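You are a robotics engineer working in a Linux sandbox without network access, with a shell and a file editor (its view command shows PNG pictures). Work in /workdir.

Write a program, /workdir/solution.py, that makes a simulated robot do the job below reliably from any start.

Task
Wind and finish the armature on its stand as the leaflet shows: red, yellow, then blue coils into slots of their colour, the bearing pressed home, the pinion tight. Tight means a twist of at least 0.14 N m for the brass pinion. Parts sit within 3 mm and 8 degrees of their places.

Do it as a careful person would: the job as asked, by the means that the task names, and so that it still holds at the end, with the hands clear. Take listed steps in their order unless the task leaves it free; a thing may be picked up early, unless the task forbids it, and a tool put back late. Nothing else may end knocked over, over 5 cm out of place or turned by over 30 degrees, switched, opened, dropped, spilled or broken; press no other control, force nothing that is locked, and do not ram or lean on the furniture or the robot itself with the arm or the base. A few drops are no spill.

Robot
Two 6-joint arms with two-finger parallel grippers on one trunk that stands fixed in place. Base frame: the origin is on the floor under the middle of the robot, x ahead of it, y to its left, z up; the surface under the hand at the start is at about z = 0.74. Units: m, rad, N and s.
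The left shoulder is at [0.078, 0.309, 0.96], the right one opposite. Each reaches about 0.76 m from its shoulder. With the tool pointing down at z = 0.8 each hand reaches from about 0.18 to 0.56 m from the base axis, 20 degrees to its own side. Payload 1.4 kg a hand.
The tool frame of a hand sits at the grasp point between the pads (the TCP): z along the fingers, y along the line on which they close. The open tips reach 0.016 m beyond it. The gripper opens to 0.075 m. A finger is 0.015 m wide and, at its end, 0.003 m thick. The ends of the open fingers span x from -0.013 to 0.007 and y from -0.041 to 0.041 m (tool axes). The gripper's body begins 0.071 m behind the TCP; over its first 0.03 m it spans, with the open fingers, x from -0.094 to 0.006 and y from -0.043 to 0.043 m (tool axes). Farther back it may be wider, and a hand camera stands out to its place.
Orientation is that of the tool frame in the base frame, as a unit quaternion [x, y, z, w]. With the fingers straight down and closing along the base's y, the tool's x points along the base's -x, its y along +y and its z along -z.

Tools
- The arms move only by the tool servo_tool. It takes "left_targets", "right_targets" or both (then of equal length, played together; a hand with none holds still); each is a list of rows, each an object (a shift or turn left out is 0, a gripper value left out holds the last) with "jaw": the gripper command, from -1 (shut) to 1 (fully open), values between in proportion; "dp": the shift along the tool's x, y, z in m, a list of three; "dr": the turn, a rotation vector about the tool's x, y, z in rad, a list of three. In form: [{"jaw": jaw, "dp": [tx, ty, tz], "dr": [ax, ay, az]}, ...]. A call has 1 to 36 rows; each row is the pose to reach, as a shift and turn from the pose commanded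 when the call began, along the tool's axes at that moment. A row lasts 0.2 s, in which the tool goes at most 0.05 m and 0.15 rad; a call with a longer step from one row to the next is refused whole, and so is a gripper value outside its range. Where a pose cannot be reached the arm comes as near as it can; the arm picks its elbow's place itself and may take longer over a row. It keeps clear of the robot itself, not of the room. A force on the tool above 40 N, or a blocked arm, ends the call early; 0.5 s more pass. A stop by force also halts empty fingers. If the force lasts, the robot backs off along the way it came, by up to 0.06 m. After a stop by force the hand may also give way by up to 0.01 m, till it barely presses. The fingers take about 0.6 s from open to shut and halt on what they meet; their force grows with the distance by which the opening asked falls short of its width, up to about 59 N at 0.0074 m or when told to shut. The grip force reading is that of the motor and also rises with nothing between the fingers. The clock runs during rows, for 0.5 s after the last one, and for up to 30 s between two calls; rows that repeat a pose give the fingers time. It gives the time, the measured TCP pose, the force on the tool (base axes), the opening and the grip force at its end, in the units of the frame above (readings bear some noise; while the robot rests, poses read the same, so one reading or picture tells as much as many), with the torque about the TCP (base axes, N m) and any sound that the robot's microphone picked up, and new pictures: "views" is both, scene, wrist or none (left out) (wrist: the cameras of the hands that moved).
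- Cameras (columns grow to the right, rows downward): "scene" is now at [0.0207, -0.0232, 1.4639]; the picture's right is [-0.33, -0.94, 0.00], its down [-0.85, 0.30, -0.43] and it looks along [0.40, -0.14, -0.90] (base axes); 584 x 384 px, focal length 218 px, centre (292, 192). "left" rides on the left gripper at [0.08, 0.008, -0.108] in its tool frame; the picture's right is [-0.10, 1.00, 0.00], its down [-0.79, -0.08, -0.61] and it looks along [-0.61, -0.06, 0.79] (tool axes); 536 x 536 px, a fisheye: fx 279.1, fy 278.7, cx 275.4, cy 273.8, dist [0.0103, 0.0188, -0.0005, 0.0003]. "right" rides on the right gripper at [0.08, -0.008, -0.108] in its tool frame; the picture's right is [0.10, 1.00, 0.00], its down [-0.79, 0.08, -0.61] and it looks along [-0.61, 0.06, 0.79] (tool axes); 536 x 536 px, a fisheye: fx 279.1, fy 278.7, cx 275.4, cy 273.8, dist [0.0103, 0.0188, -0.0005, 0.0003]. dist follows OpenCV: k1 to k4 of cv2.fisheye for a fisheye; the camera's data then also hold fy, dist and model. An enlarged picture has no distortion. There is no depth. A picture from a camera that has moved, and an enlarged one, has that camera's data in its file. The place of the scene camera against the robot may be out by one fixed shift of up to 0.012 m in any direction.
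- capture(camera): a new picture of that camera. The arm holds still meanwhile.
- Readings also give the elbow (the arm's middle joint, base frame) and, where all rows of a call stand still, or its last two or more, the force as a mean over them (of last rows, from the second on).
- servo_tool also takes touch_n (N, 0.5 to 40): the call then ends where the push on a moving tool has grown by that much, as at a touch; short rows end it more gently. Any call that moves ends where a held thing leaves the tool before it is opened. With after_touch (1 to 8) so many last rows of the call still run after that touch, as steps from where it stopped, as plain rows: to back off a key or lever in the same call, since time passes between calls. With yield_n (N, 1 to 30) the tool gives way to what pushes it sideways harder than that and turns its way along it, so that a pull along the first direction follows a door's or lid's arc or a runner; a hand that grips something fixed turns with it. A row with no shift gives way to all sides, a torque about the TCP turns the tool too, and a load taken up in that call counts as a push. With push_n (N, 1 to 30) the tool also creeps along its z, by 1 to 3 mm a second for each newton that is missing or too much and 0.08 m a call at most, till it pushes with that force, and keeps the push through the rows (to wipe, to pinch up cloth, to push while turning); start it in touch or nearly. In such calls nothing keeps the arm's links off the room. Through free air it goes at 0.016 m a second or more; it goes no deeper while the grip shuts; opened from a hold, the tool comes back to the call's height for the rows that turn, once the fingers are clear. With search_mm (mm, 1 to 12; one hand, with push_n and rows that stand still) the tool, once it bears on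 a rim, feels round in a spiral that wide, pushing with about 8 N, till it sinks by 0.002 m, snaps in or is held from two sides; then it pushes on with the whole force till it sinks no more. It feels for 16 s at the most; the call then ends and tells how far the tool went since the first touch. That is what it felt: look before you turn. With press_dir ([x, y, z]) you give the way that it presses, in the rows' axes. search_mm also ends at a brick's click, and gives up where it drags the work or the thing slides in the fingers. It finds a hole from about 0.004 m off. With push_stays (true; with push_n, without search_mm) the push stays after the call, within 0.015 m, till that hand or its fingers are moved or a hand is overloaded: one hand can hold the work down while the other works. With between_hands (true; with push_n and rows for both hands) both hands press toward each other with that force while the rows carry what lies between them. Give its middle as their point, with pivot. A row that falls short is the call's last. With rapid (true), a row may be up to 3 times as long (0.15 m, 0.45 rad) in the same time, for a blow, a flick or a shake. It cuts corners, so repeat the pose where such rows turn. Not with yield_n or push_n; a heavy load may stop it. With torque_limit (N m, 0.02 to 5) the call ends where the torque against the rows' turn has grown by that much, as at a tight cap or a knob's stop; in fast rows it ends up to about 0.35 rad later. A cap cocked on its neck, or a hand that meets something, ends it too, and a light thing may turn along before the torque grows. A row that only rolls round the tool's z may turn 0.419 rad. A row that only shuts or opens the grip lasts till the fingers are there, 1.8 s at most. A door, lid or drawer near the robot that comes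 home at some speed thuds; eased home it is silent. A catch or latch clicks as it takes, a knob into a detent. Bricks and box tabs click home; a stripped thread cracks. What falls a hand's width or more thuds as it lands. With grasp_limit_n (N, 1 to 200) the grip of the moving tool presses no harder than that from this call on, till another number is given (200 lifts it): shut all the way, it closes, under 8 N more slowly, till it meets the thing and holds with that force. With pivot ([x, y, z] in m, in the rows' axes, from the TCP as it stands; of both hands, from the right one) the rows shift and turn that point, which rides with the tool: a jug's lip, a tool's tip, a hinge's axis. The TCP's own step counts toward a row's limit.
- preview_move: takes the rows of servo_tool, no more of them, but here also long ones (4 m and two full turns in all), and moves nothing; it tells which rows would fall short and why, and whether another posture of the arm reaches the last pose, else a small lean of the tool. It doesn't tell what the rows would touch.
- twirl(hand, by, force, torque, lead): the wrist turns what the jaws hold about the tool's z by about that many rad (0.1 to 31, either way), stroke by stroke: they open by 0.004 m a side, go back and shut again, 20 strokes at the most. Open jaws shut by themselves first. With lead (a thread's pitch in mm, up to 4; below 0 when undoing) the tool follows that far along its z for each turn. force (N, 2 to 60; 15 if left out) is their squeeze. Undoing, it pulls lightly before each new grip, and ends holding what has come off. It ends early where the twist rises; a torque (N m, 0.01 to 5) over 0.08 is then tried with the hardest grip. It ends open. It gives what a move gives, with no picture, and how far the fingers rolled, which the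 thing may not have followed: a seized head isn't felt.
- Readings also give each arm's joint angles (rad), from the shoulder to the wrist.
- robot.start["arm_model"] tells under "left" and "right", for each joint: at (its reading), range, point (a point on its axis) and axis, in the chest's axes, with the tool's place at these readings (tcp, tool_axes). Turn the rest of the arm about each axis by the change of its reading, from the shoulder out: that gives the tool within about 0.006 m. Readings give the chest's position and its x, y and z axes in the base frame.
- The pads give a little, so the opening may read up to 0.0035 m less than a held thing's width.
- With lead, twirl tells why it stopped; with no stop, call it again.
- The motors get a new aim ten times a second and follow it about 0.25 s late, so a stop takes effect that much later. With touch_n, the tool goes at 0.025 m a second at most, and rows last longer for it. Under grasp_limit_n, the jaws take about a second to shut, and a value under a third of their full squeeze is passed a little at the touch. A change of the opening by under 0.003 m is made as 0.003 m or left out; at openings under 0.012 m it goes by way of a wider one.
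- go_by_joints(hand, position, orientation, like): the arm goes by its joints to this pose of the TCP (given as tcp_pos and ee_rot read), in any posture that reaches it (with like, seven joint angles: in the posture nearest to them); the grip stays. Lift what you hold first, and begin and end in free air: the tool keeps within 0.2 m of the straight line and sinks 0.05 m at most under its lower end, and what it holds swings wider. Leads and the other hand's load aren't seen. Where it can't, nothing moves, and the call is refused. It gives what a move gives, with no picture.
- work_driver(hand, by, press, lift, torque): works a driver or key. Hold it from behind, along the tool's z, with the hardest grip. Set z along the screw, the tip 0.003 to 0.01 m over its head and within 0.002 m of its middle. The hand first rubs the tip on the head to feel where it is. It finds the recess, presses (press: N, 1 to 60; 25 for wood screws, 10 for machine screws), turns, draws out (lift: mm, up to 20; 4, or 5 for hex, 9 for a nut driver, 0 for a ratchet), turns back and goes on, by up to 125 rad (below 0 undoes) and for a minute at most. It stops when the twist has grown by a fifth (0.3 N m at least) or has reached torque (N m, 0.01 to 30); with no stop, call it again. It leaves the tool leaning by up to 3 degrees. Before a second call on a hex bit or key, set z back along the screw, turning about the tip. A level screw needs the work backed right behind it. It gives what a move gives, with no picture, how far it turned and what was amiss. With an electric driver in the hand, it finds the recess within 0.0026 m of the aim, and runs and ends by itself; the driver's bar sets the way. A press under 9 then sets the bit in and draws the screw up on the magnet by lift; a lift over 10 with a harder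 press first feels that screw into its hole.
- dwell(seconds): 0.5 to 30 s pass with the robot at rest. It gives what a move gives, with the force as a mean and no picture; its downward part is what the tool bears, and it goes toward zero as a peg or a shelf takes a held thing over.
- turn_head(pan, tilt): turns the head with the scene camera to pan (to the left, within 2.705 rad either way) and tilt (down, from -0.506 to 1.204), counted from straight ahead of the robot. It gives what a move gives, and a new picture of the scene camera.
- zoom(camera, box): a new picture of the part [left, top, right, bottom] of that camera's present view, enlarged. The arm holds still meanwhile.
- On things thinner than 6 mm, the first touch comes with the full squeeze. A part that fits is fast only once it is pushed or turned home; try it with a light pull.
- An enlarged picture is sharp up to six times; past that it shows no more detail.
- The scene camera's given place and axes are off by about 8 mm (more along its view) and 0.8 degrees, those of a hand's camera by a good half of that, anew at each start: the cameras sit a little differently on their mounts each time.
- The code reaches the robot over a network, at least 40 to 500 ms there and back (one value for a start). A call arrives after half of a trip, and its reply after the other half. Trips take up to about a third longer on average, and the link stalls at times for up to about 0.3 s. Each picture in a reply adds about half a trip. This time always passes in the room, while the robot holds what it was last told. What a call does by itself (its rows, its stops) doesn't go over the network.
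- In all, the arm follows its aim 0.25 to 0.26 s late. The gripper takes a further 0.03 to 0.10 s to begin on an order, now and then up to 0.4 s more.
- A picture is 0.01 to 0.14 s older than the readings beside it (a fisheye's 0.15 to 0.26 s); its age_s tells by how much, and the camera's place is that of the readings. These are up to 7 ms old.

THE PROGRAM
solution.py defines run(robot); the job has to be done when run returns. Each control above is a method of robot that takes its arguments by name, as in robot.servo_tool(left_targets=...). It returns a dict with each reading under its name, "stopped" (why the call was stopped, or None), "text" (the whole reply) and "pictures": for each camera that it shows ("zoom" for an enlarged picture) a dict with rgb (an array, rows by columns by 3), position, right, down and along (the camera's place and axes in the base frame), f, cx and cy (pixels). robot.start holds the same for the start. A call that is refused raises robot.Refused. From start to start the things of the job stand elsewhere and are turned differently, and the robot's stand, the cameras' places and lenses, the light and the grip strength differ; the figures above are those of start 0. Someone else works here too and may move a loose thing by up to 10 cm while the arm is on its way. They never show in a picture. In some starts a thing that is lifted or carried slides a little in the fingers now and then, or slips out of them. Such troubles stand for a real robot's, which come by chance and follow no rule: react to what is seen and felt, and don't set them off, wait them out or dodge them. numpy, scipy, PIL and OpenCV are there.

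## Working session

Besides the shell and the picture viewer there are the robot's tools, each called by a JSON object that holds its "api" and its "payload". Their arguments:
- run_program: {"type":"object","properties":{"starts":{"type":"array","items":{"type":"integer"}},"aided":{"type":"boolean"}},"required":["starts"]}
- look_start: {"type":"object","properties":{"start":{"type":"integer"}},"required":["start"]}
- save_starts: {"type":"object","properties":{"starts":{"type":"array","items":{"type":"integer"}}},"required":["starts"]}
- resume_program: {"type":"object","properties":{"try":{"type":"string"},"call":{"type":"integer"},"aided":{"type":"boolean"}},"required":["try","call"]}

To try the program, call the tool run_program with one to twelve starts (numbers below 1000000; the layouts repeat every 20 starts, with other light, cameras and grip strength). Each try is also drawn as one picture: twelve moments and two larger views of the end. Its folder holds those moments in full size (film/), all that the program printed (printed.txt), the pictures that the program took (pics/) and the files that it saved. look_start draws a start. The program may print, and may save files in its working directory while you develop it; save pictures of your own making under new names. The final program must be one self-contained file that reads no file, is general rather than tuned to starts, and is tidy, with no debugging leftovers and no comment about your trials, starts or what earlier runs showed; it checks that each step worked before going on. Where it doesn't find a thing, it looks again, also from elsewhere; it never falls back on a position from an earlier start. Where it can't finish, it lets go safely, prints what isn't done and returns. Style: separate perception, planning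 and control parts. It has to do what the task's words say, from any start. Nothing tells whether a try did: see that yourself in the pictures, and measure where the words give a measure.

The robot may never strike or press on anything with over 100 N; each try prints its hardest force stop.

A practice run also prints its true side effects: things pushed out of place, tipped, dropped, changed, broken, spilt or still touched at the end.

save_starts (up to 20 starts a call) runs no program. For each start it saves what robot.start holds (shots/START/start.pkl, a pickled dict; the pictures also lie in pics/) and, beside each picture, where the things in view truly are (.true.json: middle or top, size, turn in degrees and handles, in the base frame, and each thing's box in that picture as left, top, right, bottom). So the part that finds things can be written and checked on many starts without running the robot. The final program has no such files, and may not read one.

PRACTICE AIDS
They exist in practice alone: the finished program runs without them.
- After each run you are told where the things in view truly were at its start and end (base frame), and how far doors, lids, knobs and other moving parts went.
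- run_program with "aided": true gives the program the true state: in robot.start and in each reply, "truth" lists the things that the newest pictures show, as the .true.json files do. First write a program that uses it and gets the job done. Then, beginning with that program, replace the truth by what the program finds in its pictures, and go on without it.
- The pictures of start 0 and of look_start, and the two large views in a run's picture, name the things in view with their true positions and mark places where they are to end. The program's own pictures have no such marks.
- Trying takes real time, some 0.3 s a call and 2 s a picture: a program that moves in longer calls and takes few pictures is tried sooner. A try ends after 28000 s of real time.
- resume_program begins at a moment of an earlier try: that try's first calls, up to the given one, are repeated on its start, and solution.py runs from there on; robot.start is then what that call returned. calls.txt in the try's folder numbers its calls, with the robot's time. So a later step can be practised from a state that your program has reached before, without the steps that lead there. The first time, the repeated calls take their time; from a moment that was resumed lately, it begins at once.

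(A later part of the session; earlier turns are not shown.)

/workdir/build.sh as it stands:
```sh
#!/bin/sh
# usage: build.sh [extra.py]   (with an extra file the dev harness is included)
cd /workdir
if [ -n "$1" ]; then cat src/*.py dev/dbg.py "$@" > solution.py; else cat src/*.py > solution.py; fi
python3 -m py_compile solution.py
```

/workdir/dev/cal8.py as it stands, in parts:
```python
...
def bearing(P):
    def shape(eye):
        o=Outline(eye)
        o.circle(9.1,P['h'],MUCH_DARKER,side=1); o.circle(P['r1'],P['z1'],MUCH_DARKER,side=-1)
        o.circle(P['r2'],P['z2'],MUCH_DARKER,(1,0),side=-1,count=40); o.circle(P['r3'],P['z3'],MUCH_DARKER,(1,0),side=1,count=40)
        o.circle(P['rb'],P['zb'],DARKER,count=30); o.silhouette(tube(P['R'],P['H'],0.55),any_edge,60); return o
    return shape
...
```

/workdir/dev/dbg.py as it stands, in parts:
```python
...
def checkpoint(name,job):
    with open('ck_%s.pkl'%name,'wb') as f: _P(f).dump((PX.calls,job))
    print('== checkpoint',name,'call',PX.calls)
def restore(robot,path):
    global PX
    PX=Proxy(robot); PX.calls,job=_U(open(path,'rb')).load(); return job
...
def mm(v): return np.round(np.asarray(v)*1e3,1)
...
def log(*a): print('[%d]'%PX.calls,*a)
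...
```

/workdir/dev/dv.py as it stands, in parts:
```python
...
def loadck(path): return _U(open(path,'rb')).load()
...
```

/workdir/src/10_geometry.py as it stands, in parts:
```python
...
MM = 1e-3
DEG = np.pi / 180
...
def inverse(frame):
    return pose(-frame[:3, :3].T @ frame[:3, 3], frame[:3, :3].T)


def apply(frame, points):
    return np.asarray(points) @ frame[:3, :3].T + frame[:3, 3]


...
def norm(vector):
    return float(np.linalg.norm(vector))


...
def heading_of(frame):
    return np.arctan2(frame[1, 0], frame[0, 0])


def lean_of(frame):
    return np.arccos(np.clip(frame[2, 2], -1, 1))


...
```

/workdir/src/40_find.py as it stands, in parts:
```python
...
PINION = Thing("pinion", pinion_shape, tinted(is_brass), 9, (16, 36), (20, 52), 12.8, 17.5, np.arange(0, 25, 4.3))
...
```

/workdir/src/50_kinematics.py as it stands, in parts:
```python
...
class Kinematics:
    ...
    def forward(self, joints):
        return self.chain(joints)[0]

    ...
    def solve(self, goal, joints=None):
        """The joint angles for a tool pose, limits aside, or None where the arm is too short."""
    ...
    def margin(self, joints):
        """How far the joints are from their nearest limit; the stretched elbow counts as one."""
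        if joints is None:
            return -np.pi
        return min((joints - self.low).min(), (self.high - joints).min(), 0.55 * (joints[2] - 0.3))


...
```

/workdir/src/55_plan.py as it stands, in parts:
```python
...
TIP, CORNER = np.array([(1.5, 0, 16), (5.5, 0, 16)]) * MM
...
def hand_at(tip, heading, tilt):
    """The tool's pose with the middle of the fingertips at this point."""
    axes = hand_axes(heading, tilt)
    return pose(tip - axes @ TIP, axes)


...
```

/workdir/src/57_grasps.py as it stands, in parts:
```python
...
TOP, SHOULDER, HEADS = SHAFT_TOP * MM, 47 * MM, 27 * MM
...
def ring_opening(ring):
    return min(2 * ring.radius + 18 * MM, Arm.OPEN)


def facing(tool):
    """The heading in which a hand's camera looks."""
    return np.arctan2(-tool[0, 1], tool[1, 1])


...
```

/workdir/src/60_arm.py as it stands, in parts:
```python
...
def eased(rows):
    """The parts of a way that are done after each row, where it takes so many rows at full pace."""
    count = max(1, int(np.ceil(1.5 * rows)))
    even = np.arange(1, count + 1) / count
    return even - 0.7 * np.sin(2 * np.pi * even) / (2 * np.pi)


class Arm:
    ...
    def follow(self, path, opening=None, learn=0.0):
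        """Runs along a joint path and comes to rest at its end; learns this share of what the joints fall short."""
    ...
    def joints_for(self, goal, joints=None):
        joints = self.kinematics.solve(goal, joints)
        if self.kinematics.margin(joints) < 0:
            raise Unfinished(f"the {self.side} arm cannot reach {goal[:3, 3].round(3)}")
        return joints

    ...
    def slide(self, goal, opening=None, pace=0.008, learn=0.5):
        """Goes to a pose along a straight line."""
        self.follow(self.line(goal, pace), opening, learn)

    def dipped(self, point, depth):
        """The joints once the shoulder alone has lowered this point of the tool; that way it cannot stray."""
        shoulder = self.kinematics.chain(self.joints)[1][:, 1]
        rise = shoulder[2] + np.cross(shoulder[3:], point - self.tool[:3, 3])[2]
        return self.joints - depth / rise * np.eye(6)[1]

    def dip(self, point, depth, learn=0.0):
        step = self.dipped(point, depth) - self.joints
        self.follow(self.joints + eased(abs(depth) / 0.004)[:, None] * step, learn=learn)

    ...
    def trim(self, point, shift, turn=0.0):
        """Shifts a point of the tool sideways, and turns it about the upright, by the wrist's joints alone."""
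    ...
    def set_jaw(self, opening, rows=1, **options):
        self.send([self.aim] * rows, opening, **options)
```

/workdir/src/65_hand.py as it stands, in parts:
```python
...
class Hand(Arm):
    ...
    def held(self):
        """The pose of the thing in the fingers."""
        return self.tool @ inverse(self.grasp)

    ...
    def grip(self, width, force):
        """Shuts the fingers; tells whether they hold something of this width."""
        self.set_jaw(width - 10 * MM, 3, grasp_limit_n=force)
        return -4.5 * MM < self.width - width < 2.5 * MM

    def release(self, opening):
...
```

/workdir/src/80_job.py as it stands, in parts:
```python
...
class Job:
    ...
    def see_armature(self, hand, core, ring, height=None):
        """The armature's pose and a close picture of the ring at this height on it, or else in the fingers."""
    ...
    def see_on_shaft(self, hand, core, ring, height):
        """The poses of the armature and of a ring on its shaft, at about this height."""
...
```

```bash
cd /workdir && cat dev/dbg.py dev/e20.py dev/e13.py dev/dv.py dev/fits.py; tail -60 runs/031_start0/printed.txt; ls runs/031_start0
```

```text
# ---- development harness (not part of the final program)
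import pickle,io,os,time,traceback
np.set_printoptions(precision=2,suppress=True,linewidth=200)
class Proxy:
    def __init__(s,robot,calls=0): s.robot=robot; s.calls=calls; s.start=robot.start; s.Refused=robot.Refused; s.truth={}
    def __getattr__(s,name):
        f=getattr(s.robot,name)
        def call(**k):
            s.calls+=1; r=f(**k)
            for t in (r.get('truth') or []): s.truth.setdefault(t['name'],[]); 
            if r.get('truth'): s.last_truth=r['truth']
            if 'zoom' in (r.get('pictures') or {}): s.rgb=r['pictures']['zoom']['rgb']
            with open('replies.txt','a') as fh: fh.write('[%d] %s %s\n%s\n'%(s.calls,name,{a:(len(b) if a.endswith('targets') else b) for a,b in k.items()},r['text']))
            if r.get('stopped'): print('   [%d] STOPPED %s'%(s.calls,r['stopped']))
            if 'sound' in r: print('   [%d] sound %s'%(s.calls,r['sound']))
            return r
        return call
PX=None
class _P(pickle.Pickler):
    def persistent_id(s,o):
        if isinstance(o,Proxy): return 'PX'
        if isinstance(o,Thing) or (callable(o) and getattr(o,'__name__',None) in globals() and globals()[o.__name__] is o and getattr(o,'__module__',None)==__name__):
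            return next((k for k,v in globals().items() if v is o),None)
class _U(pickle.Unpickler):
    def persistent_load(s,k): return globals()[k]
def checkpoint(name,job):
    with open('ck_%s.pkl'%name,'wb') as f: _P(f).dump((PX.calls,job))
    print('== checkpoint',name,'call',PX.calls)
def restore(robot,path):
    global PX
    PX=Proxy(robot); PX.calls,job=_U(open(path,'rb')).load(); return job
def begin(robot):
    global PX
    PX=Proxy(robot); return PX
def mm(v): return np.round(np.asarray(v)*1e3,1)
def show(d): return '%s %s'%(mm(d[:3]),np.round(np.degrees(d[3:]),1))
def log(*a): print('[%d]'%PX.calls,*a)
def _overlay(view,shape,frame):
    im=np.clip(view.rgb*(150/max(60,np.median(view.rgb))),0,255).astype(np.uint8)
    p=Probes(view,shape,frame); p.scan(5); m=p.misses(frame) if len(p.points) else []
    for uv,x in zip(p.pixels,m):
        cv2.circle(im,tuple(np.rint(uv*8).astype(int)),9,(0,255,0) if abs(x)<1.2 else (255,160,0) if abs(x)<6 else (255,0,255),-1,cv2.LINE_AA,3)
    return im
_locate=locate
def locate(view,shape,guess,leeway,reach):
    fit=_locate(view,shape,guess,leeway,reach); name=getattr(shape,'func',shape).__name__[:-6]
    os.makedirs('fits',exist_ok=True)
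    cv2.imwrite('fits/%03d_%s.jpg'%(PX.calls,name),_overlay(view,shape,fit.pose)[...,::-1],[1,92])
    with open('fits/%03d_%s.pkl'%(PX.calls,name),'wb') as f: _P(f).dump((view.pose,PX.calls,shape,guess,leeway,reach,fit.pose))
    with open('fits/log.txt','a') as f: f.write('[%d] %s share %.2f off %s doubt %s\n'%(PX.calls,name,fit.share,show(difference(fit.pose,guess)),show(fit.doubt)))
    return fit
class J: pass
def rep(a,goal,tag):
    log(tag,show(difference(goal,a.tool)),'dq',mm(a.aim-a.joints),'F',a.force,'w %.1f'%(a.width*1e3))
_follow=Arm.follow
def _f(s,path,opening=None,learn=0.0):
    q0=s.joints.copy(); leads={k:v.copy() for k,v in s.leads.items()}; path=list(path)
    try: _follow(s,path,opening,learn)
    finally:
        with open('moves.pkl','ab') as f: pickle.dump((PX.calls,s.side,q0,np.array(path),s.joints.copy(),leads,s.weight,learn,s.aim.copy()),f)
Arm.follow=_f
def keep(name,v): pickle.dump((v.rgb.astype(np.float16),v.pose,v.focal,v.centre),open('%s.pkl'%name,'wb'))
_look=Camera.look
def _l(s,point,radius):
    v=_look(s,point,radius); os.makedirs('views',exist_ok=True)
    pickle.dump((s.white,v.pose,v.focal,v.centre,cv2.imencode('.png',PX.rgb)[1]),open('views/%03d.pkl'%PX.calls,'wb')); return v
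Camera.look=_l
def run(robot):
    j=restore(robot,'/workdir/runs/027_start0/ck_band.pkl'); b=j.bench
    for ring in RINGS[1:4]:
        j.fit_ring(ring); checkpoint(ring.name,j)
    ring=PINION
    hand,tilt,h0,h1=plan_ring(j.hands,ring,b.places[ring.name],b.places['core'])
    j.take_ring(hand,ring,tilt,h0); checkpoint('pinion_held',j)
    core=b.places['core']
    hand.go(over(core,0.082,hand.grasp,h1)); core,_=j.see_armature(hand,core,ring)
    hand.slide(over(core,TOP+0.0045,hand.grasp,facing(hand.tool))); core,_=j.see_armature(hand,core,ring); checkpoint('pinion_over',j)
def run(robot):
    j=Job(begin(robot)); j.prepare(); log(j.bench.coils); checkpoint('cal',j)
    j.persist(j.mount_core); checkpoint('core',j)
    for name in COIL_COLOURS:
        j.persist(j.wind,name); checkpoint(name,j)
    for ring in RINGS[:3]:
        j.fit_ring(ring); checkpoint(ring.name,j)
# dev helpers: loads src modules into one namespace
import glob,pickle,json,os,sys
for _f in sorted(glob.glob('/workdir/src/*.py')): exec(compile(open(_f).read(),_f,'exec'))
np.set_printoptions(precision=3,suppress=True,linewidth=200)
def loadpic(path):
    if path.endswith('.pkl'): return pickle.load(open(path,'rb'))
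    d=json.load(open(path[:-4]+'.json')); d={k:(np.array(v) if isinstance(v,list) else v) for k,v in d.items()}
    d['rgb']=cv2.imread(path)[...,::-1].copy(); return d
def overlay(view,items,scale=2,gain=1.3,crop=None):
    im=np.clip(view.rgb*gain,0,255).astype(np.uint8)
    im=cv2.resize(im,None,fx=scale,fy=scale,interpolation=cv2.INTER_CUBIC)
    allp=[]
    for shape,frame in items:
        p=Probes(view,shape,frame); p.scan(5); m=p.misses(frame) if len(p.points) else []
        for uv,mm in zip(p.pixels,m):
            c=(0,255,0) if abs(mm)<1.2 else (255,160,0) if abs(mm)<6 else (255,0,255)
            cv2.circle(im,tuple(np.rint(((uv+0.5)*scale-0.5)*8).astype(int)),int(8*1.2),c,-1,cv2.LINE_AA,3)
        allp.append(p.pixels)
    if crop and sum(map(len,allp)):
        a=np.vstack(allp)*scale; lo=np.maximum(a.min(0)-crop,0).astype(int); hi=(a.max(0)+crop).astype(int)
        im=im[lo[1]:hi[1],lo[0]:hi[0]]
    return im
def sheet(ims,out='/workdir/view/a.png',cols=3,size=None,labels=None):
    if size: ims=[cv2.resize(i,None,fx=size/max(i.shape[:2]),fy=size/max(i.shape[:2]),interpolation=cv2.INTER_AREA) for i in ims]
    h=max(i.shape[0] for i in ims); w=max(i.shape[1] for i in ims); rows=(len(ims)+cols-1)//cols
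    M=np.zeros((h*rows,w*cols,3),np.uint8)
    for k,i in enumerate(ims):
        M[k//cols*h:k//cols*h+i.shape[0],k%cols*w:k%cols*w+i.shape[1]]=i
        if labels: cv2.putText(M,str(labels[k]),(k%cols*w+3,k//cols*h+14),0,0.45,(255,255,0),1,cv2.LINE_AA)
    cv2.imwrite(out,M[...,::-1])
def loadview(path):
    rgb,p,f,c=pickle.load(open(path,'rb')); v=View.__new__(View); v.rgb=rgb.astype(np.float32); v.pose=p; v.focal=f; v.centre=c; v.dist=None; v.size=np.array(v.rgb.shape[1::-1]); return v
class _U(pickle.Unpickler):
    def persistent_load(s,k): return globals().get(k)
    def find_class(s,m,n):
        return globals()[n] if n in globals() and not m.startswith(('numpy','functools')) else super().find_class(m,n)
def loadck(path): return _U(open(path,'rb')).load()
def rundir(run): return glob.glob('/workdir/runs/%s*'%run)[0]
def getview(run,call):
    w,p,f,c,png=pickle.load(open(rundir(run)+'/views/%03d.pkl'%call,'rb'))
    v=View(dict(rgb=cv2.imdecode(png,1),position=p[:3,3],right=p[:3,0],down=p[:3,1],along=p[:3,2],f=f[0],fy=f[1],cx=c[0]+0.5,cy=c[1]+0.5),w); return v
def getfit(run,call,name): return loadck(rundir(run)+'/fits/%03d_%s.pkl'%(call,name))[2:]
def show(d): return '%s %s'%(np.round(d[:3]*1e3,2),np.round(np.degrees(d[3:]),2))
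# usage: fits.py run [first last] [cols] [size] -> view/a.png
import sys,glob,cv2,numpy as np,os
run=glob.glob('/workdir/runs/%s*'%sys.argv[1])[0]
fs=sorted(glob.glob(run+'/fits/*.jpg'))
if len(sys.argv)>2:
    sel=sys.argv[2]
    if '-' in sel: a,b=map(int,sel.split('-')); fs=[f for f in fs if a<=int(os.path.basename(f)[:3])<=b]
    else: s=set(map(int,sel.split(','))); fs=[f for f in fs if int(os.path.basename(f)[:3]) in s]
cols=int(sys.argv[3]) if len(sys.argv)>3 else 3; size=int(sys.argv[4]) if len(sys.argv)>4 else 480
ims=[]
for f in fs:
    i=cv2.imread(f); i=cv2.resize(i,None,fx=size/max(i.shape[:2]),fy=size/max(i.shape[:2]),interpolation=cv2.INTER_AREA)
    cv2.putText(i,os.path.basename(f)[:-4],(3,14),0,0.45,(0,255,255),1,cv2.LINE_AA); ims.append(i)
h=max(i.shape[0] for i in ims); w=max(i.shape[1] for i in ims); cols=min(cols,len(ims)); rows=(len(ims)+cols-1)//cols
M=np.zeros((h*rows,w*cols,3),np.uint8)
for k,i in enumerate(ims): M[k//cols*h:k//cols*h+i.shape[0],k%cols*w:k%cols*w+i.shape[1]]=i
cv2.imwrite('/workdir/view/a.png',M); print(len(ims),M.shape)
[273] at ring [1.6 0.1 0.1] [ 0.2 -0.1 -0. ] dq [ 0.4 -2.6 -9.9 -1.1  3.7  5.5] F [-2.   0.2 -0.5] w 71.8
[274]   width 52.4
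[276]   in hand 0.83 [ 0.1  0.1 -0.3] [-0.2  1.4 -0. ]
[279]   in hand 0.87 [ 0.  0. -0.] [ 0.  0. -0.]
[282]   in hand 0.86 [-0. -0.  0.] [ 0.  0. -0.]
[282]   on core [-0.3  0.5 72.8] tip 0.0 gap 6.2 miss [ 0.8 -0.3 -0. ] lean [ 0.23 -0.08] [3.7 1.1 2.2]
[285]   in hand 0.86 [ 0.  0. -0.] [ 0. -0. -0.]
[285]   on core [ 0.7  0.3 73. ] tip 0.3 gap 6.4 miss [-0.2  0.  -0. ] lean [ 0.24 -0.11] [ 0.4 -0.4  1.3]
[288]   in hand 0.83 [-0. -0.  0.] [-0.1 -0.   0. ]
[288]   on core [-0.2 -0.1 63.4] tip 1.1 gap -3.2 miss [-0.1 -0.  -0. ] lean [ 0.28 -0.09] [-2.5 -1.5 -1.7]
[291]   in hand 0.72 [ 0.  0. -0.] [ 0.  0. -0.]
[291]   on core [ 0.4  0.9 52.2] tip 0.2 gap 5.2 miss [ 0.2 -0.5 -0. ] lean [ 0.24 -0.13] [ 0.  -0.8 -0.9]
[294]   in hand 0.75 [ 0.  0. -0.] [-0.  0. -0.]
[294]   on core [ 0.7  0.9 52.3] tip 0.2 gap 5.3 miss [-0.  -0.5 -0. ] lean [ 0.21 -0.15] [-2.  -1.2 -1.7]
[297]   in hand 0.67 [-0.  0. -0.] [ 0.   0.1 -0. ]
[297]   on core [ 1.   0.8 52.4] tip 0.2 gap 5.4 miss [-0.3 -0.4 -0. ] lean [ 0.19 -0.16] [-1.2 -1.7 -0.9]
[300]   in hand 0.75 [-0. -0.  0.] [-0. -0.  0.]
[300]   on core [-0.4  0.  42.8] tip 1.2 gap -4.2 miss [-0.2 -0.3 -0. ] lean [ 0.27 -0.16] [-1.5 -0.5 -1.4]
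[301] lowered [ 0.  -0.1  0.6] [-0.1 -0.3  0. ] dq [ 3.3 -7.9 -1.4 -5.4 10.4  4.9] F [2.  0.7 0.2] w 52.2
[304]   seated 0.72 z 35.93 turn -0.0 core [-0.8  0.1  0.3] [-0.   0.3  0.2] scale 1.0047
== checkpoint fan call 305
[305] --- bearing right 20 -22 26
[307]   ring at [ 401.  -444.5  737.7] 0.6
[309]   ring at [ 400.7 -445.2  737.9] 0.8
[310] at ring [0.9 0.4 0.6] [ 0.1 -0.1 -0.2] dq [ 2.4 -4.5 -8.8  2.1  4.6  9.7] F [-1.6  0.7 -0.8] w 38.6
[311]   width 20.6
[313]   in hand 0.92 [-0.  -0.1  0. ] [-1.1  0.5 -1.7]
[316]   in hand 0.90 [ 0.  0. -0.] [ 0.1 -0.  -0.5]
[319]   in hand 0.90 [-0. -0.  0.] [0.  0.  0.2]
[319]   on core [ 1.  -1.6 71.1] tip 0.3 gap 4.5 miss [-0.6  1.8  0. ] lean [ 0.14 -0.13] [-0.2  0.1 -0.4]
[322]   in hand 0.88 [-0. -0.  0.] [ 0.  -0.   0.4]
[322]   on core [ 0.   0.5 71.1] tip 0.6 gap 4.5 miss [ 0.3 -0.3 -0. ] lean [ 0.12 -0.17] [ 0.1 -0.8 -0.9]
[325]   in hand 0.88 [-0. -0.  0.] [ 0.  -0.   0.8]
[325]   on core [ 0.2  0.4 71.2] tip 0.5 gap 4.6 miss [ 0.2 -0.2 -0. ] lean [ 0.07 -0.12] [ 1.8  0.6 -0.1]
[328]   in hand 0.88 [-0. -0.  0.] [-0.1  0.  -1. ]
[328]   on core [-0.5  0.1 63.5] tip 1.5 gap -3.1 miss [ 0.2 -0.3 -0. ] lean [ 0.08 -0.1 ] [-1.1 -1.  -1.7]
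[329] lowered [-1.   0.1 -0.6] [-0.   0.1  0.1] dq [ 2.9 -6.6 -0.8 -2.6  5.9  6.1] F [ 1.6  0.5 -0.7] w 20.6
[332]   seated 0.97 z 48.49 turn -0.8 core [-1.1  0.1  0.1] [0.  0.3 0.2] scale 0.9984
[335]   touch [ 0.2 -0.8 -0.2] [-1.1 -0.1  0.8]
[337]   pushed 8 [ 0.4 -0.5 -0.2] [-2.4 -1.3 -0.8]
[341]   seated 0.98 z 48.60 turn -0.3 core [-1.4 -0.5  0.7] [0.  0.2 0.2] scale 0.9985
[345]   touch [-0.8  0.  -1. ] [-0.3  0.4  1.8]
[347]   pushed 14 [-0.3  0.5 -1.1] [-1.8 -1.4  0.7]
[351]   seated 0.98 z 48.62 turn -0.7 core [-1.1 -0.6  0.7] [0.  0.2 0.2] scale 0.9972
[354]   touch [-0.8  0.2 -1. ] [ 0.  -0.8  2.3]
[356]   pushed 20 [-1.   1.  -2.2] [-1.7 -1.4 -0.8]
[360]   seated 0.98 z 46.90 turn -1.6 core [-1.6  0.2  0.7] [0.  0.2 0.3] scale 1.0028
[371]   touch [-0.5 -0.3 -0.4] [-3.9 -2.4 -0.7]
[373]   pushed 26 [ 1.   1.1 -0.2] [-3.6 -1.9 -0.9]
[377]   seated 0.98 z 46.91 turn -0.9 core [-1.4 -0.   0.8] [-0.   0.2  0.2] scale 1.0028
== checkpoint bearing call 378
[380]   ring at [ 389.2 -357.   738. ] 0.6
[382]   ring at [ 389.6 -357.2  737.7] 0.6
[383] at ring [-0.   0.4 -0.1] [-0.   0.1  0.1] dq [ 3.9 -2.9 -7.9 -1.3  5.5  6.9] F [-2.7  1.   0. ] w 43.8
[384]   width 24.3
[386]   in hand 0.78 [-0.2 -0.2 -0.3] [-0.5  0.4 -0.2]
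== checkpoint pinion_held call 386
[389]   in hand 0.86 [-0.1 -0.   0.1] [0.1 0.1 0. ]
[392]   in hand 0.86 [-0. -0.  0.] [ 0.  0. -0.]
== checkpoint pinion_over call 392
calls.txt
ck_bearing.pkl
ck_collar.pkl
ck_fan.pkl
ck_pinion_held.pkl
ck_pinion_over.pkl
film
film.png
fits
moves.pkl
pics
printed.txt
replies.txt
solution.py
views
```

```bash
cd /workdir && grep -i -n -E "sound|click|heard|microph" runs/031_start0/replies.txt | head; grep -A22 '^\[355\]' runs/031_start0/replies.txt; python3 dev/fits.py 031 386-392 3 480
```

```text
1527:heard: snap
[355] servo_tool {'right_targets': 14}
clock: 809.9
left_tcp_pos: [0.2145, 0.4948, 1.0059]
left_ee_rot: [-0.362, 0.929, 0.059, 0.054]
left_force: [0.1, -0.6, 0.0]
left_torque: [-0.04, 0.02, 0.0]
left_width: 0.075
left_finger_force: 0.1
left_joint angles: [-0.845, -0.058, 0.0, 1.765, 1.285, 1.627, -0.105]
left_elbow: [0.0629, 0.3041, 1.224]
right_tcp_pos: [0.4563, -0.0977, 0.918]
right_ee_rot: [-0.21, 0.975, 0.023, 0.075]
right_force: [-4.7, -2.6, 3.1]
right_torque: [0.06, -0.03, 0.09]
right_width: 0.0128
right_finger_force: 0.0
right_joint angles: [0.464, 0.744, 0.0, 1.037, 1.204, 1.564, 0.042]
right_elbow: [0.2371, -0.211, 1.154]
right joints allow a turn about the tool's z of: [2.094, -2.094]
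chest position: [-0.0001, 0.0, 0.9599]
chest axes: [[1.0, 0.0, 0.0001], [0.0, 1.0, 0.0], [-0.0001, 0.0, 1.0]]
head pan, tilt: [-0.199, 0.799]
heard: snap
5 (960, 1440, 3)
```

View /workdir/view/a.png

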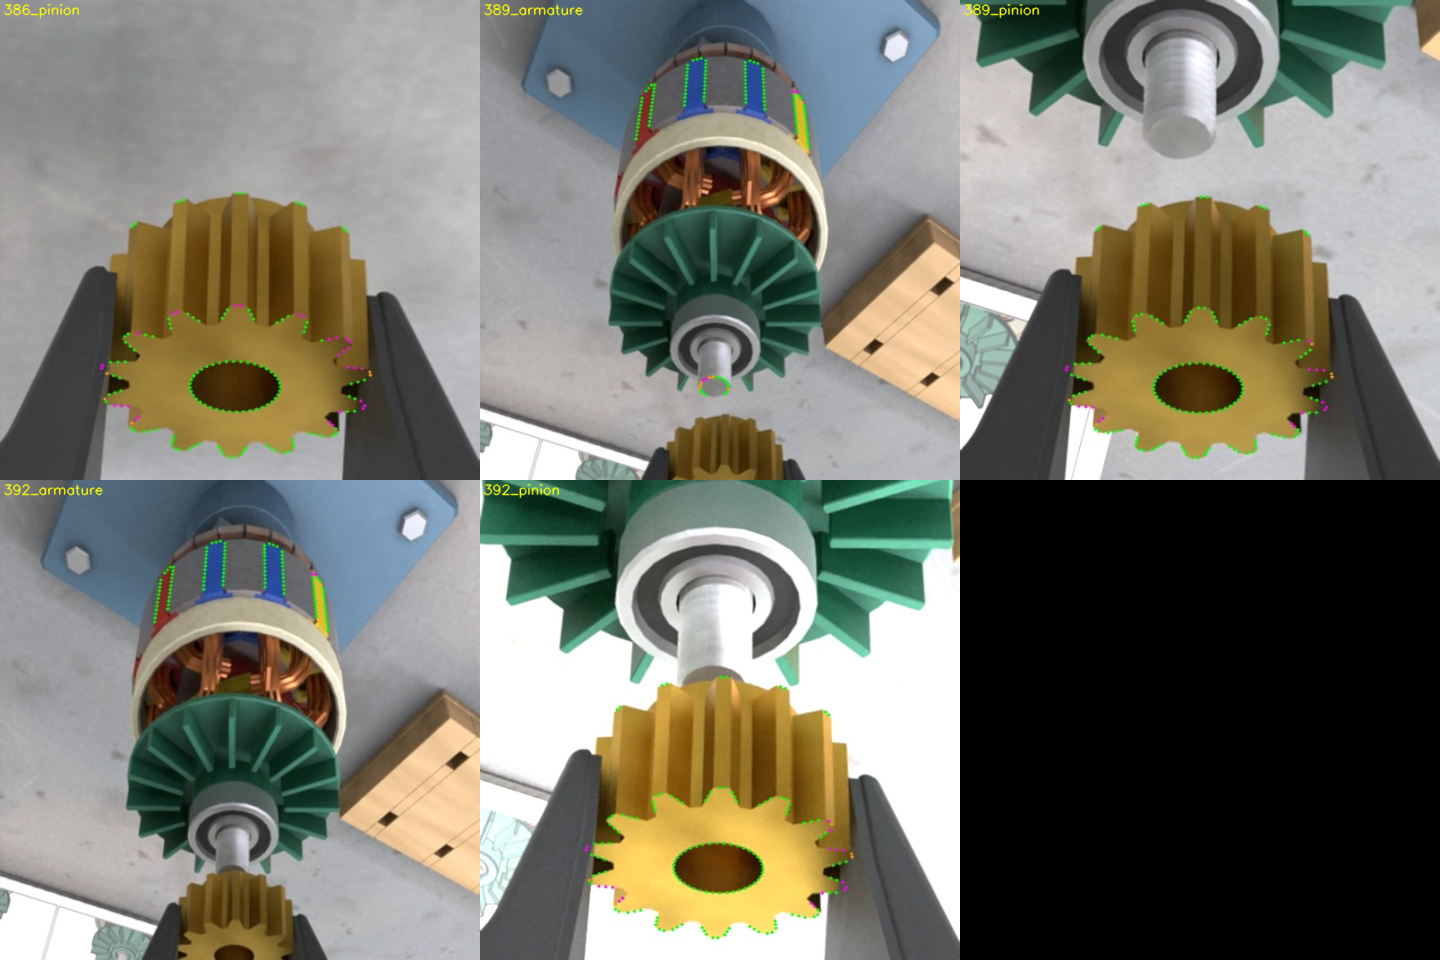

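```bash
cd /workdir && cat > dev/an20.py <<'E'
exec(open('/workdir/dev/dv.py').read())
calls,j=loadck('/workdir/runs/031_start0/ck_pinion_over.pkl')
core=j.bench.places['core']; print(core[:3,3])
for h in j.hands:
  print(h.side,'bearing',np.degrees(h.kinematics.bearing(core[:3,3])))
  for z in (0.063,0.075):
    for tilt in (0,5,8,10,12,15,20,25,30):
        ok=[]; qs=[]
        for t in range(-130,131,5):
            q=h.kinematics.solve(hand_at(apply(core,z*Z),h.kinematics.bearing(core[:3,3])+t*DEG,tilt*DEG))
            if h.kinematics.margin(q)>3*DEG: ok.append(t); qs.append(q)
        if ok: print('  z',z,'tilt',tilt,ok[0],ok[-1],len(ok),'range',np.degrees(np.ptp(np.array(qs),axis=0)).round(0))
h=j.right
for t in range(-110,111,20):
    q=h.kinematics.solve(hand_at(apply(core,0.07*Z),h.kinematics.bearing(core[:3,3])+t*DEG,14*DEG)); print(t,None if q is None else np.degrees(q).round(1))
print(h.kinematics.points, h.kinematics.axes, h.kinematics.tool)
E
python3 dev/an20.py
```

```text
[ 0.453 -0.104  0.846]
left bearing -45.68091953616923
  z 0.063 tilt 30 -25 25 11 range [ 5.  6. 11.  8. 27. 48.]
  z 0.075 tilt 30 -20 20 9 range [ 4.  5.  9.  6. 22. 38.]
right bearing 26.342527274593966
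  z 0.063 tilt 0 -115 120 27 range [ 12.  15.  26.  11.   0. 224.]
  z 0.063 tilt 5 -115 120 48 range [  8.  11.  18.   1.  10. 228.]
  z 0.063 tilt 8 -110 115 46 range [  5.   4.   7.   8.  16. 221.]
  z 0.063 tilt 10 -110 115 46 range [  3.   0.   0.  14.  20. 222.]
  z 0.063 tilt 12 -110 115 46 range [  2.   4.   6.  20.  24. 224.]
  z 0.063 tilt 15 -105 105 43 range [  1.   8.  14.  25.  30. 212.]
  z 0.063 tilt 20 -95 95 39 range [  5.  13.  23.  32.  40. 196.]
  z 0.063 tilt 25 -95 95 39 range [  9.  20.  33.  42.  50. 201.]
  z 0.063 tilt 30 -90 90 37 range [ 13.  23.  38.  49.  60. 195.]
  z 0.075 tilt 0 -115 120 21 range [ 12.  12.  20.   8.   0. 224.]
  z 0.075 tilt 5 -115 120 48 range [  8.  12.  20.   1.  10. 228.]
  z 0.075 tilt 8 -110 115 46 range [  5.   4.   7.   8.  16. 221.]
  z 0.075 tilt 10 -105 105 43 range [  3.   0.   0.  12.  20. 207.]
  z 0.075 tilt 12 -100 100 41 range [  2.   3.   6.  16.  24. 199.]
  z 0.075 tilt 15 -95 95 39 range [  1.   7.  12.  22.  30. 191.]
  z 0.075 tilt 20 -90 90 37 range [  5.  13.  21.  30.  40. 185.]
  z 0.075 tilt 25 -90 90 37 range [  9.  18.  31.  39.  50. 190.]
  z 0.075 tilt 30 -85 85 35 range [ 13.  22.  35.  44.  60. 184.]
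-110 [ 26.5  42.9  55.1  87.  102.7 113.1]
-90 [ 26.5  41.   58.4  80.8 103.6  92.6]
-70 [ 26.5  39.1  61.6  74.6 102.7  72. ]
-50 [ 26.5  37.5  64.3  69.2 100.3  51.7]
-30 [26.5 36.4 66.3 65.3 96.5 31.8]
-10 [26.5 35.9 67.3 63.2 92.  12.3]
10 [26.5 35.9 67.3 63.2 87.2 -7.1]
30 [ 26.5  36.4  66.3  65.3  82.6 -26.7]
50 [ 26.5  37.5  64.3  69.2  78.9 -46.6]
70 [ 26.5  39.1  61.6  74.6  76.4 -66.9]
90 [ 26.5  41.   58.4  80.8  75.6 -87.4]
110 [  26.5   43.    55.1   87.    76.4 -108. ]
[[ 0.055 -0.301  0.916]
 [ 0.073 -0.292  0.957]
 [ 0.107 -0.275  1.219]
 [ 0.331 -0.165  1.257]
 [ 0.367 -0.147  1.184]
 [ 0.332 -0.164  1.148]] [[ 0.     0.     1.   ]
 [-0.441  0.897  0.   ]
 [-0.441  0.897  0.   ]
 [-0.441  0.897  0.   ]
 [-0.897 -0.441 -0.013]
 [ 0.004  0.023 -1.   ]] [[-1.    -0.01   0.004  0.288]
 [-0.01   1.     0.023 -0.161]
 [-0.004  0.023 -1.     1.017]
 [ 0.     0.     0.     1.   ]]
```

```bash
cd /workdir && sed -i "s/if 'sound' in r: print('   \[%d\] sound %s'%(s.calls,r\['sound'\]))/if r.get('heard'): print('   [%d] heard %s'%(s.calls,r['heard']))/" dev/dbg.py && cat > dev/e21.py <<'E'
def state(j,hand,core,tag):
    core,_=j.see_armature(hand,core,PINION); on=inverse(core)@hand.held
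    log(tag,'on core',mm(on[:3,3]),'tip %.1f'%(lean_of(on)/DEG),'turn %.1f'%(heading_of(on)/DEG),'lean',np.degrees(core[:2,2]),'core turn %.1f'%(heading_of(core)/DEG),hand.force)
    return core
def run(robot):
    j=restore(robot,'/workdir/runs/031_start0/ck_pinion_over.pkl'); b=j.bench; hand=j.right; ring=PINION
    core=b.places['core']; entry=TOP
    for _ in range(8):
        core,_=j.see_armature(hand,core,ring)
        bottom,on_core=hand.held[:3,3],inverse(core)@hand.held
        gap=on_core[2,3]-entry
        landing=hand.kinematics.forward(hand.dipped(bottom,gap))@inverse(hand.grasp)
        miss=apply(core,entry*Z)-landing[:3,3]
        log("on core",mm(on_core[:3,3]),"tip %.1f"%(lean_of(on_core)/DEG),"gap %.1f miss"%(gap/MM),mm(miss))
        if norm(miss[:2])<0.35*MM: break
        hand.trim(bottom,miss)
    hand.dip(bottom,gap+3.5*MM); core=state(j,hand,core,'dipped')
    hand.dip(bottom,5*MM); core=state(j,hand,core,'dipped more')
    checkpoint('pinion_on',j)
    hand.release(ring_opening(ring))
    core,frame=j.see_on_shaft(hand,core,ring,0.064)
    checkpoint('pinion_free',j)
E
./build.sh dev/e21.py
```

```text
(no output)
```

{"api": "resume_program", "payload": {"try": "031_start0", "call": 392}}

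```text
start 0: the program ran to its end; ended at 923 s after 33 calls; force stops 0; side effects: none; picture: runs/032_start0/film.png
truly, at the start (base frame, m): unwound core middle [0.53, -0.26, 0.828], turned -70.0 degrees; red sleeved coil middle [0.495, 0.038, 0.768], turned 0.0 degrees; red sleeved coil middle [0.495, 0.08, 0.768], turned 0.0 degrees; yellow sleeved coil middle [0.495, 0.122, 0.772], turned 0.0 degrees; yellow sleeved coil middle [0.495, 0.164, 0.772], turned 0.0 degrees; blue sleeved coil middle [0.495, 0.206, 0.776], turned 0.0 degrees; blue sleeved coil middle [0.495, 0.248, 0.776], turned 0.0 degrees; binding band middle [0.587, -0.376, 0.746], turned -82.0 degrees; shaft collar middle [0.541, -0.127, 0.744], turned -74.0 degrees; cooling fan middle [0.365, -0.255, 0.745], turned -73.0 degrees; ball bearing middle [0.405, -0.44, 0.744], turned -118.0 degrees; brass pinion middle [0.394, -0.352, 0.749], turned -117.0 degrees
truly, at the end (base frame, m): unwound core middle [0.455, -0.1, 0.832], turned -90.0 degrees; red sleeved coil middle [0.463, -0.1, 0.834], turned -90.0 degrees; red sleeved coil middle [0.447, -0.1, 0.834], turned 91.0 degrees; yellow sleeved coil middle [0.459, -0.093, 0.838], turned -30.0 degrees; yellow sleeved coil middle [0.45, -0.107, 0.838], turned 150.0 degrees; blue sleeved coil middle [0.451, -0.093, 0.842], turned 30.0 degrees; blue sleeved coil middle [0.459, -0.107, 0.842], turned -150.0 degrees; binding band middle [0.456, -0.099, 0.852], turned -46.0 degrees; cooling fan middle [0.455, -0.101, 0.887], turned -56.0 degrees; ball bearing middle [0.455, -0.1, 0.897], turned -69.0 degrees; brass pinion middle [0.455, -0.1, 0.915], turned -82.0 degrees; leaflet middle [0.801, -0.17, 0.873],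 turned -84.0 degrees
[394]   in hand 0.86 [0.3 0.1 0.1] [0.  0.  0.2]
[394] on core [ 1.1  0.6 71.4] tip 0.1 gap 4.8 miss [-0.7 -0.3 -0. ]
[397]   in hand 0.85 [ 0.  0. -0.] [ 0.  0. -0.]
[397] on core [-2.8 -1.2 70.9] tip 0.7 gap 4.3 miss [ 3.1  1.4 -0. ]
[400]   in hand 0.85 [ 0.  0. -0.] [ 0.  0. -0.]
[400] on core [-0.   0.2 71.6] tip 0.0 gap 5.0 miss [ 0.4 -0.  -0. ]
[403]   in hand 0.85 [-0. -0.  0.] [ 0.  0. -0.]
[403] on core [ 0.   0.3 71.8] tip 0.1 gap 5.2 miss [ 0.4 -0.1 -0. ]
[406]   in hand 0.86 [ 0.  0. -0.] [ 0.  0. -0.]
[406] on core [ 0.   0.5 71.9] tip 0.1 gap 5.3 miss [ 0.4 -0.2 -0. ]
[409]   in hand 0.86 [ 0.  0. -0.] [ 0.  0. -0.]
[409] on core [-0.   0.5 72. ] tip 0.2 gap 5.4 miss [ 0.5 -0.3 -0. ]
[412]   in hand 0.85 [-0. -0.  0.] [ 0. -0. -0.]
[412] on core [-0.1  0.5 72.1] tip 0.3 gap 5.5 miss [ 0.5 -0.3 -0. ]
[415]   in hand 0.86 [ 0.  0. -0.] [ 0.  0. -0.]
[415] on core [ 0.4 -0.2 72.1] tip 0.3 gap 5.5 miss [ 0.1  0.4 -0. ]
[419]   in hand 0.85 [-0. -0.  0.] [-0.  0. -0.]
[419] dipped on core [-0.7 -0.3 62.5] tip 1.0 turn 57.7 lean [0.4  0.09] core turn -0.3 [ 0.8 -0.6 -0.9]
[422]   in hand 0.84 [0.2 0.1 0. ] [ 0.6 -1.1 -0.2]
[422] dipped more on core [-0.4 -0.3 60.6] tip 0.0 turn 57.6 lean [0.43 0.21] core turn -0.4 [-1.8 -2.9 -1.6]
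== checkpoint pinion_on call 422
[425]   seated 0.78 z 59.71 turn 6.2 core [-1.4 -0.4  0.2] [-0.1  0.5  0.1] scale 1.0100
== checkpoint pinion_free call 425
```

```bash
cd /workdir && python3 dev/fits.py 032 419-425 3 420; cat dev/rescale.py; cat dev/cal8.py
```

```text
6 (840, 1260, 3)
# usage: rescale.py shape factor : scales the lengths in a ring's shape function
import re,sys
p='/workdir/src/30_shapes.py'; s=open(p).read(); name,f=sys.argv[1],float(sys.argv[2])
a=s.index('def %s_shape'%name); b=s.index('\n\n\n',a); body=s[a:b]
g=lambda m:'%g'%round(float(m)*f,2)
body=re.sub(r'(tube|circle)\(([\d.]+), ([\d.]+)',lambda m:'%s(%s, %s'%(m[1],g(m[2]),g(m[3])),body)
body=re.sub(r'flanks\(([\d.]+), ([\d.]+), ([\d.]+)',lambda m:'flanks(%s, %s, %s'%(g(m[1]),g(m[2]),g(m[3])),body)
body=re.sub(r'([\d.]+) \* (Z|out|side|across)',lambda m:'%s * %s'%(g(m[1]),m[2]),body)
body=body.replace('circle(%s, top'%re.search(r'circle\(([\d.]+), top',body)[1],'circle(%s, top'%g(re.search(r'circle\(([\d.]+), top',body)[1])) if name=='pinion' else body
open(p,'w').write(s[:a]+body+s[b:]); print(body)
import sys; sys.argv=sys.argv[:1]
exec(open('/workdir/dev/cal7.py').read())
def bearing(P):
    def shape(eye):
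        o=Outline(eye)
        o.circle(9.1,P['h'],MUCH_DARKER,side=1); o.circle(P['r1'],P['z1'],MUCH_DARKER,side=-1)
        o.circle(P['r2'],P['z2'],MUCH_DARKER,(1,0),side=-1,count=40); o.circle(P['r3'],P['z3'],MUCH_DARKER,(1,0),side=1,count=40)
        o.circle(P['rb'],P['zb'],DARKER,count=30); o.silhouette(tube(P['R'],P['H'],0.55),any_edge,60); return o
    return shape
G=[[[getview('030',c)],bearing,getfit('030',c,'bearing')[-1]] for c in (302,304,308,311,314,317,320,323,341)]+[[[getview('028',c)],bearing,getfit('028',c,'bearing')[-1]] for c in (249,251,253)]
P=dict(h=8.6,r1=8.8,z1=7.2,r2=6,z2=8.1,r3=6.3,z3=7.2,rb=4.3,zb=8.1,R=11.05,H=8.6)
for g in G: g[2]=upright(g[2][:3,3],0)
calibrate(G,P,list(P),iters=8,reach=0.5*MM,lee=spread(20,0.3,1))
sheet([overlay(g[0][0],[(bearing(P),g[2])],2,1.0,25) for g in (G[1],G[2],G[4],G[8])],cols=2,size=600)
```

View /workdir/view/a.png

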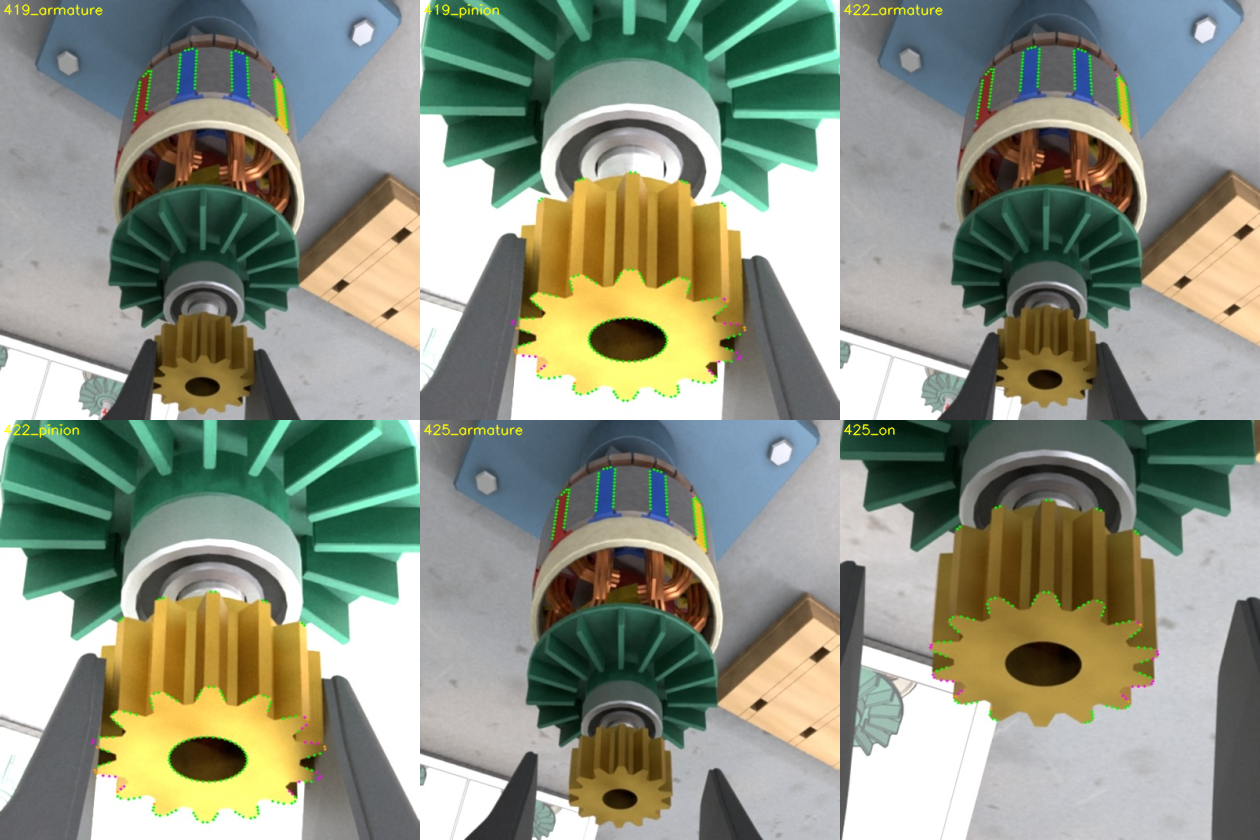

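```bash
cd /workdir && python3 dev/rescale.py pinion 1.01 && cat > dev/e22.py <<'E'
def swing(hand,tip,first,last,pace=0.12):
    joints,path=hand.joints,[]
    for share in eased(abs(last-first)/pace):
        joints=hand.joints_for(hand_at(tip,first+share*(last-first),10*DEG),joints); path.append(joints)
    hand.follow(path,learn=0)
    return path[-1]-hand.joints
def run(robot):
    j=restore(robot,'/workdir/runs/032_start0/ck_pinion_free.pkl'); b=j.bench; hand=j.right; ring=PINION
    hand.set_jaw(ring_opening(ring))
    core=b.places['core']; bearing=hand.kinematics.bearing(core[:3,3]); z=0.0597
    core,frame=j.see_on_shaft(hand,core,ring,z)
    hand.slide(hand_at(apply(core,(z+0.007)*Z),facing(hand.tool),10*DEG))
    for k in range(11):
        tip=apply(core,(z+0.007)*Z)
        log('back',mm(swing(hand,tip,facing(hand.tool),bearing+90*DEG)))
        if k<2:
            core,frame=j.see_on_shaft(hand,core,ring,z); tip=apply(core,(z+0.007)*Z)
        log('  tip off',mm(apply(hand.tool,TIP)-tip))
        hand.grip(2*ring.radius,10); log('  width %.1f'%(hand.width/MM),hand.reply['right_finger_force'])
        log('  stroke',mm(swing(hand,tip,facing(hand.tool),bearing-90*DEG)),hand.reply['right_torque'],hand.force,'w %.1f'%(hand.width/MM))
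        hand.release(0.036)
        core,frame=j.see_on_shaft(hand,core,ring,z); z=(inverse(core)@frame)[2,3]
        checkpoint('s%d'%k,j)
E
./build.sh dev/e22.py
```

```text
def pinion_shape(eye):
    outline, top = Outline(eye), 17.65 * Z
    outline.circle(4.38, top[2], DARKER, count=40)
    for out in radial(np.arange(14) * np.pi / 7):
        across, nearness = np.cross(Z, out), out @ unit(outline.eye * (1, 1, 0))
        edge = EDGE_OF[is_brass] if nearness < -0.3 else LIGHTER
        for side in (-1, 1):
            outline.line(10.82 * out + 1.54 * side * across + top, 12.82 * out + 0.87 * side * across + top, -side * across, edge, 0.8)
        tip = np.array([13.13 * out - 0.53 * across, 13.13 * out + 0.53 * across])
        outline.line(*(tip + top), -out, edge, 0.5)
        if nearness > 0.6:
            outline.line(*(tip + 4.43 * Z), Z, EDGE_OF[is_brass], 0.5)
    return outline
```

{"api": "resume_program", "payload": {"try": "032_start0", "call": 425}}

```text
start 0: the program ran to its end; ended at 1245 s after 95 calls; force stops 0; side effects: none; picture: runs/033_start0/film.png
truly, at the start (base frame, m): unwound core middle [0.53, -0.26, 0.828], turned -70.0 degrees; red sleeved coil middle [0.495, 0.038, 0.768], turned 0.0 degrees; red sleeved coil middle [0.495, 0.08, 0.768], turned 0.0 degrees; yellow sleeved coil middle [0.495, 0.122, 0.772], turned 0.0 degrees; yellow sleeved coil middle [0.495, 0.164, 0.772], turned 0.0 degrees; blue sleeved coil middle [0.495, 0.206, 0.776], turned 0.0 degrees; blue sleeved coil middle [0.495, 0.248, 0.776], turned 0.0 degrees; binding band middle [0.587, -0.376, 0.746], turned -82.0 degrees; shaft collar middle [0.541, -0.127, 0.744], turned -74.0 degrees; cooling fan middle [0.365,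 -0.255, 0.745], turned -73.0 degrees; ball bearing middle [0.405, -0.44, 0.744], turned -118.0 degrees; brass pinion middle [0.394, -0.352, 0.749], turned -117.0 degrees
truly, at the end (base frame, m): unwound core middle [0.455, -0.1, 0.832], turned -92.0 degrees; red sleeved coil middle [0.463, -0.1, 0.834], turned -92.0 degrees; red sleeved coil middle [0.447, -0.099, 0.834], turned 88.0 degrees; yellow sleeved coil middle [0.459, -0.093, 0.838], turned -33.0 degrees; yellow sleeved coil middle [0.45, -0.107, 0.838], turned 148.0 degrees; blue sleeved coil middle [0.451, -0.092, 0.842], turned 28.0 degrees; binding band middle [0.455, -0.099, 0.852], turned -49.0 degrees; cooling fan middle [0.455, -0.1, 0.887], turned -59.0 degrees; ball bearing middle [0.455, -0.1, 0.897], turned -72.0 degrees; brass pinion middle [0.455, -0.1, 0.91], turned -74.0 degrees; leaflet middle [0.801, -0.17, 0.873], turned -84.0 degrees
ckpoint s2 call 456
[458] back [-1.1  7.3 18.6 -2.1  4.8 -4.9]
[458]   tip off [3.  3.2 7.8]
[459]   width 24.3 5.8
[461]   stroke [ -1.3  12.9 -15.5   6.8  -6.    5.4] [0.02, -0.01, 0.06] [-5.4 -3.1  0.4] w 24.3
[464]   seated 0.37 z 57.56 turn 1.1 core [-1.1 -0.7  0.2] [-0.   0.1 -0.7] scale 0.9949
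== checkpoint s3 call 464
[466] back [-1.4  6.4 20.  -5.3  3.2 -5.5]
[466]   tip off [2.6 2.8 7.7]
[467]   width 24.1 12.0
[469]   stroke [-0.3 16.4 -8.4  0.  -6.9  9.3] [-0.02, 0.05, 0.05] [-3.6 -1.9  0.8] w 24.1
[472]   seated 0.35 z 57.00 turn 1.8 core [-1.2 -0.7  0.3] [-0.   0.1 -0.7] scale 0.9950
== checkpoint s4 call 472
[474] back [ 0.1  5.6 18.8 -1.3  1.7 -7.1]
[474]   tip off [3.6 2.2 7.1]
[475]   width 24.2 12.3
[477]   stroke [ 0.1 14.2 -4.3 -1.6 -7.1  7.4] [-0.03, 0.04, 0.09] [-3.2 -2.2 -0.1] w 24.1
[480]   seated 0.39 z 56.43 turn 2.1 core [-1.4 -0.8  0.2] [-0.  -0.  -0.7] scale 0.9931
== checkpoint s5 call 480
[482] back [ -1.2   5.1 -11.2   0.    1.2  -9.4]
[482]   tip off [-3.  -0.7 -0.7]
[483]   width 24.2 12.0
[485]   stroke [ -0.1 -10.5  13.9  -7.8  -5.6  12.2] [-0.02, 0.1, 0.08] [2.6 2.2 0.1] w 24.2
[488]   seated 0.44 z 55.76 turn 4.7 core [-1.3 -0.6  0.7] [-0.  -0.  -2.2] scale 0.9941
== checkpoint s6 call 488
[490] back [ -0.8   5.2 -11.4  -2.1   3.   -6.8]
[490]   tip off [-3.5 -0.8 -0.7]
[491]   width 24.3 11.8
[493]   stroke [ -0.9 -14.1  18.7 -12.5  -7.1  12.6] [-0.04, 0.13, 0.12] [5.3 2.7 0.7] w 24.2
[496]   seated 0.42 z 55.23 turn 5.8 core [-1.  -1.1  0.9] [ 0.  -0.1 -2.4] scale 0.9930
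== checkpoint s7 call 496
[498] back [ -2.3   3.6 -12.3   3.9   1.3  -6.1]
[498]   tip off [-2.5  0.1 -1.6]
[499]   width 24.3 12.1
[501]   stroke [  1.3  -6.5  17.5  -2.4 -13.1   8.4] [-0.04, 0.09, 0.08] [7.6 3.2 3.4] w 23.8
[504]   seated 0.36 z 55.38 turn 19.3 core [-1.4 -0.2  0.7] [-0.  0. -2.] scale 0.9933
== checkpoint s8 call 504
[506] back [ -0.6   7.2 -13.6  -1.7   1.7  -4.2]
[506]   tip off [-3.5 -1.2 -0.4]
[507]   width 24.5 12.2
[509]   stroke [-1.  -5.2 13.9 -8.3 -8.8 13.4] [0.0, 0.04, 0.17] [ 0.5 -0.7  0.3] w 24.8
[512]   seated 0.43 z 55.23 turn 16.7 core [-1.4 -0.4  0.5] [-0.1  0.  -2.3] scale 0.9920
== checkpoint s9 call 512
[514] back [ -0.6   6.3 -13.2   2.2   1.3  -8. ]
[514]   tip off [-2.7 -0.9 -0.7]
[515]   width 24.6 10.8
[517]   stroke [-0.5 -5.3 15.1 -8.2 -6.9 15.5] [0.02, 0.01, 0.14] [ 0.8 -0.3 -0.6] w 24.8
[520]   seated 0.42 z 55.28 turn 16.7 core [-1.1 -0.4  0.5] [-0.1  0.1 -2.3] scale 0.9925
== checkpoint s10 call 520
```

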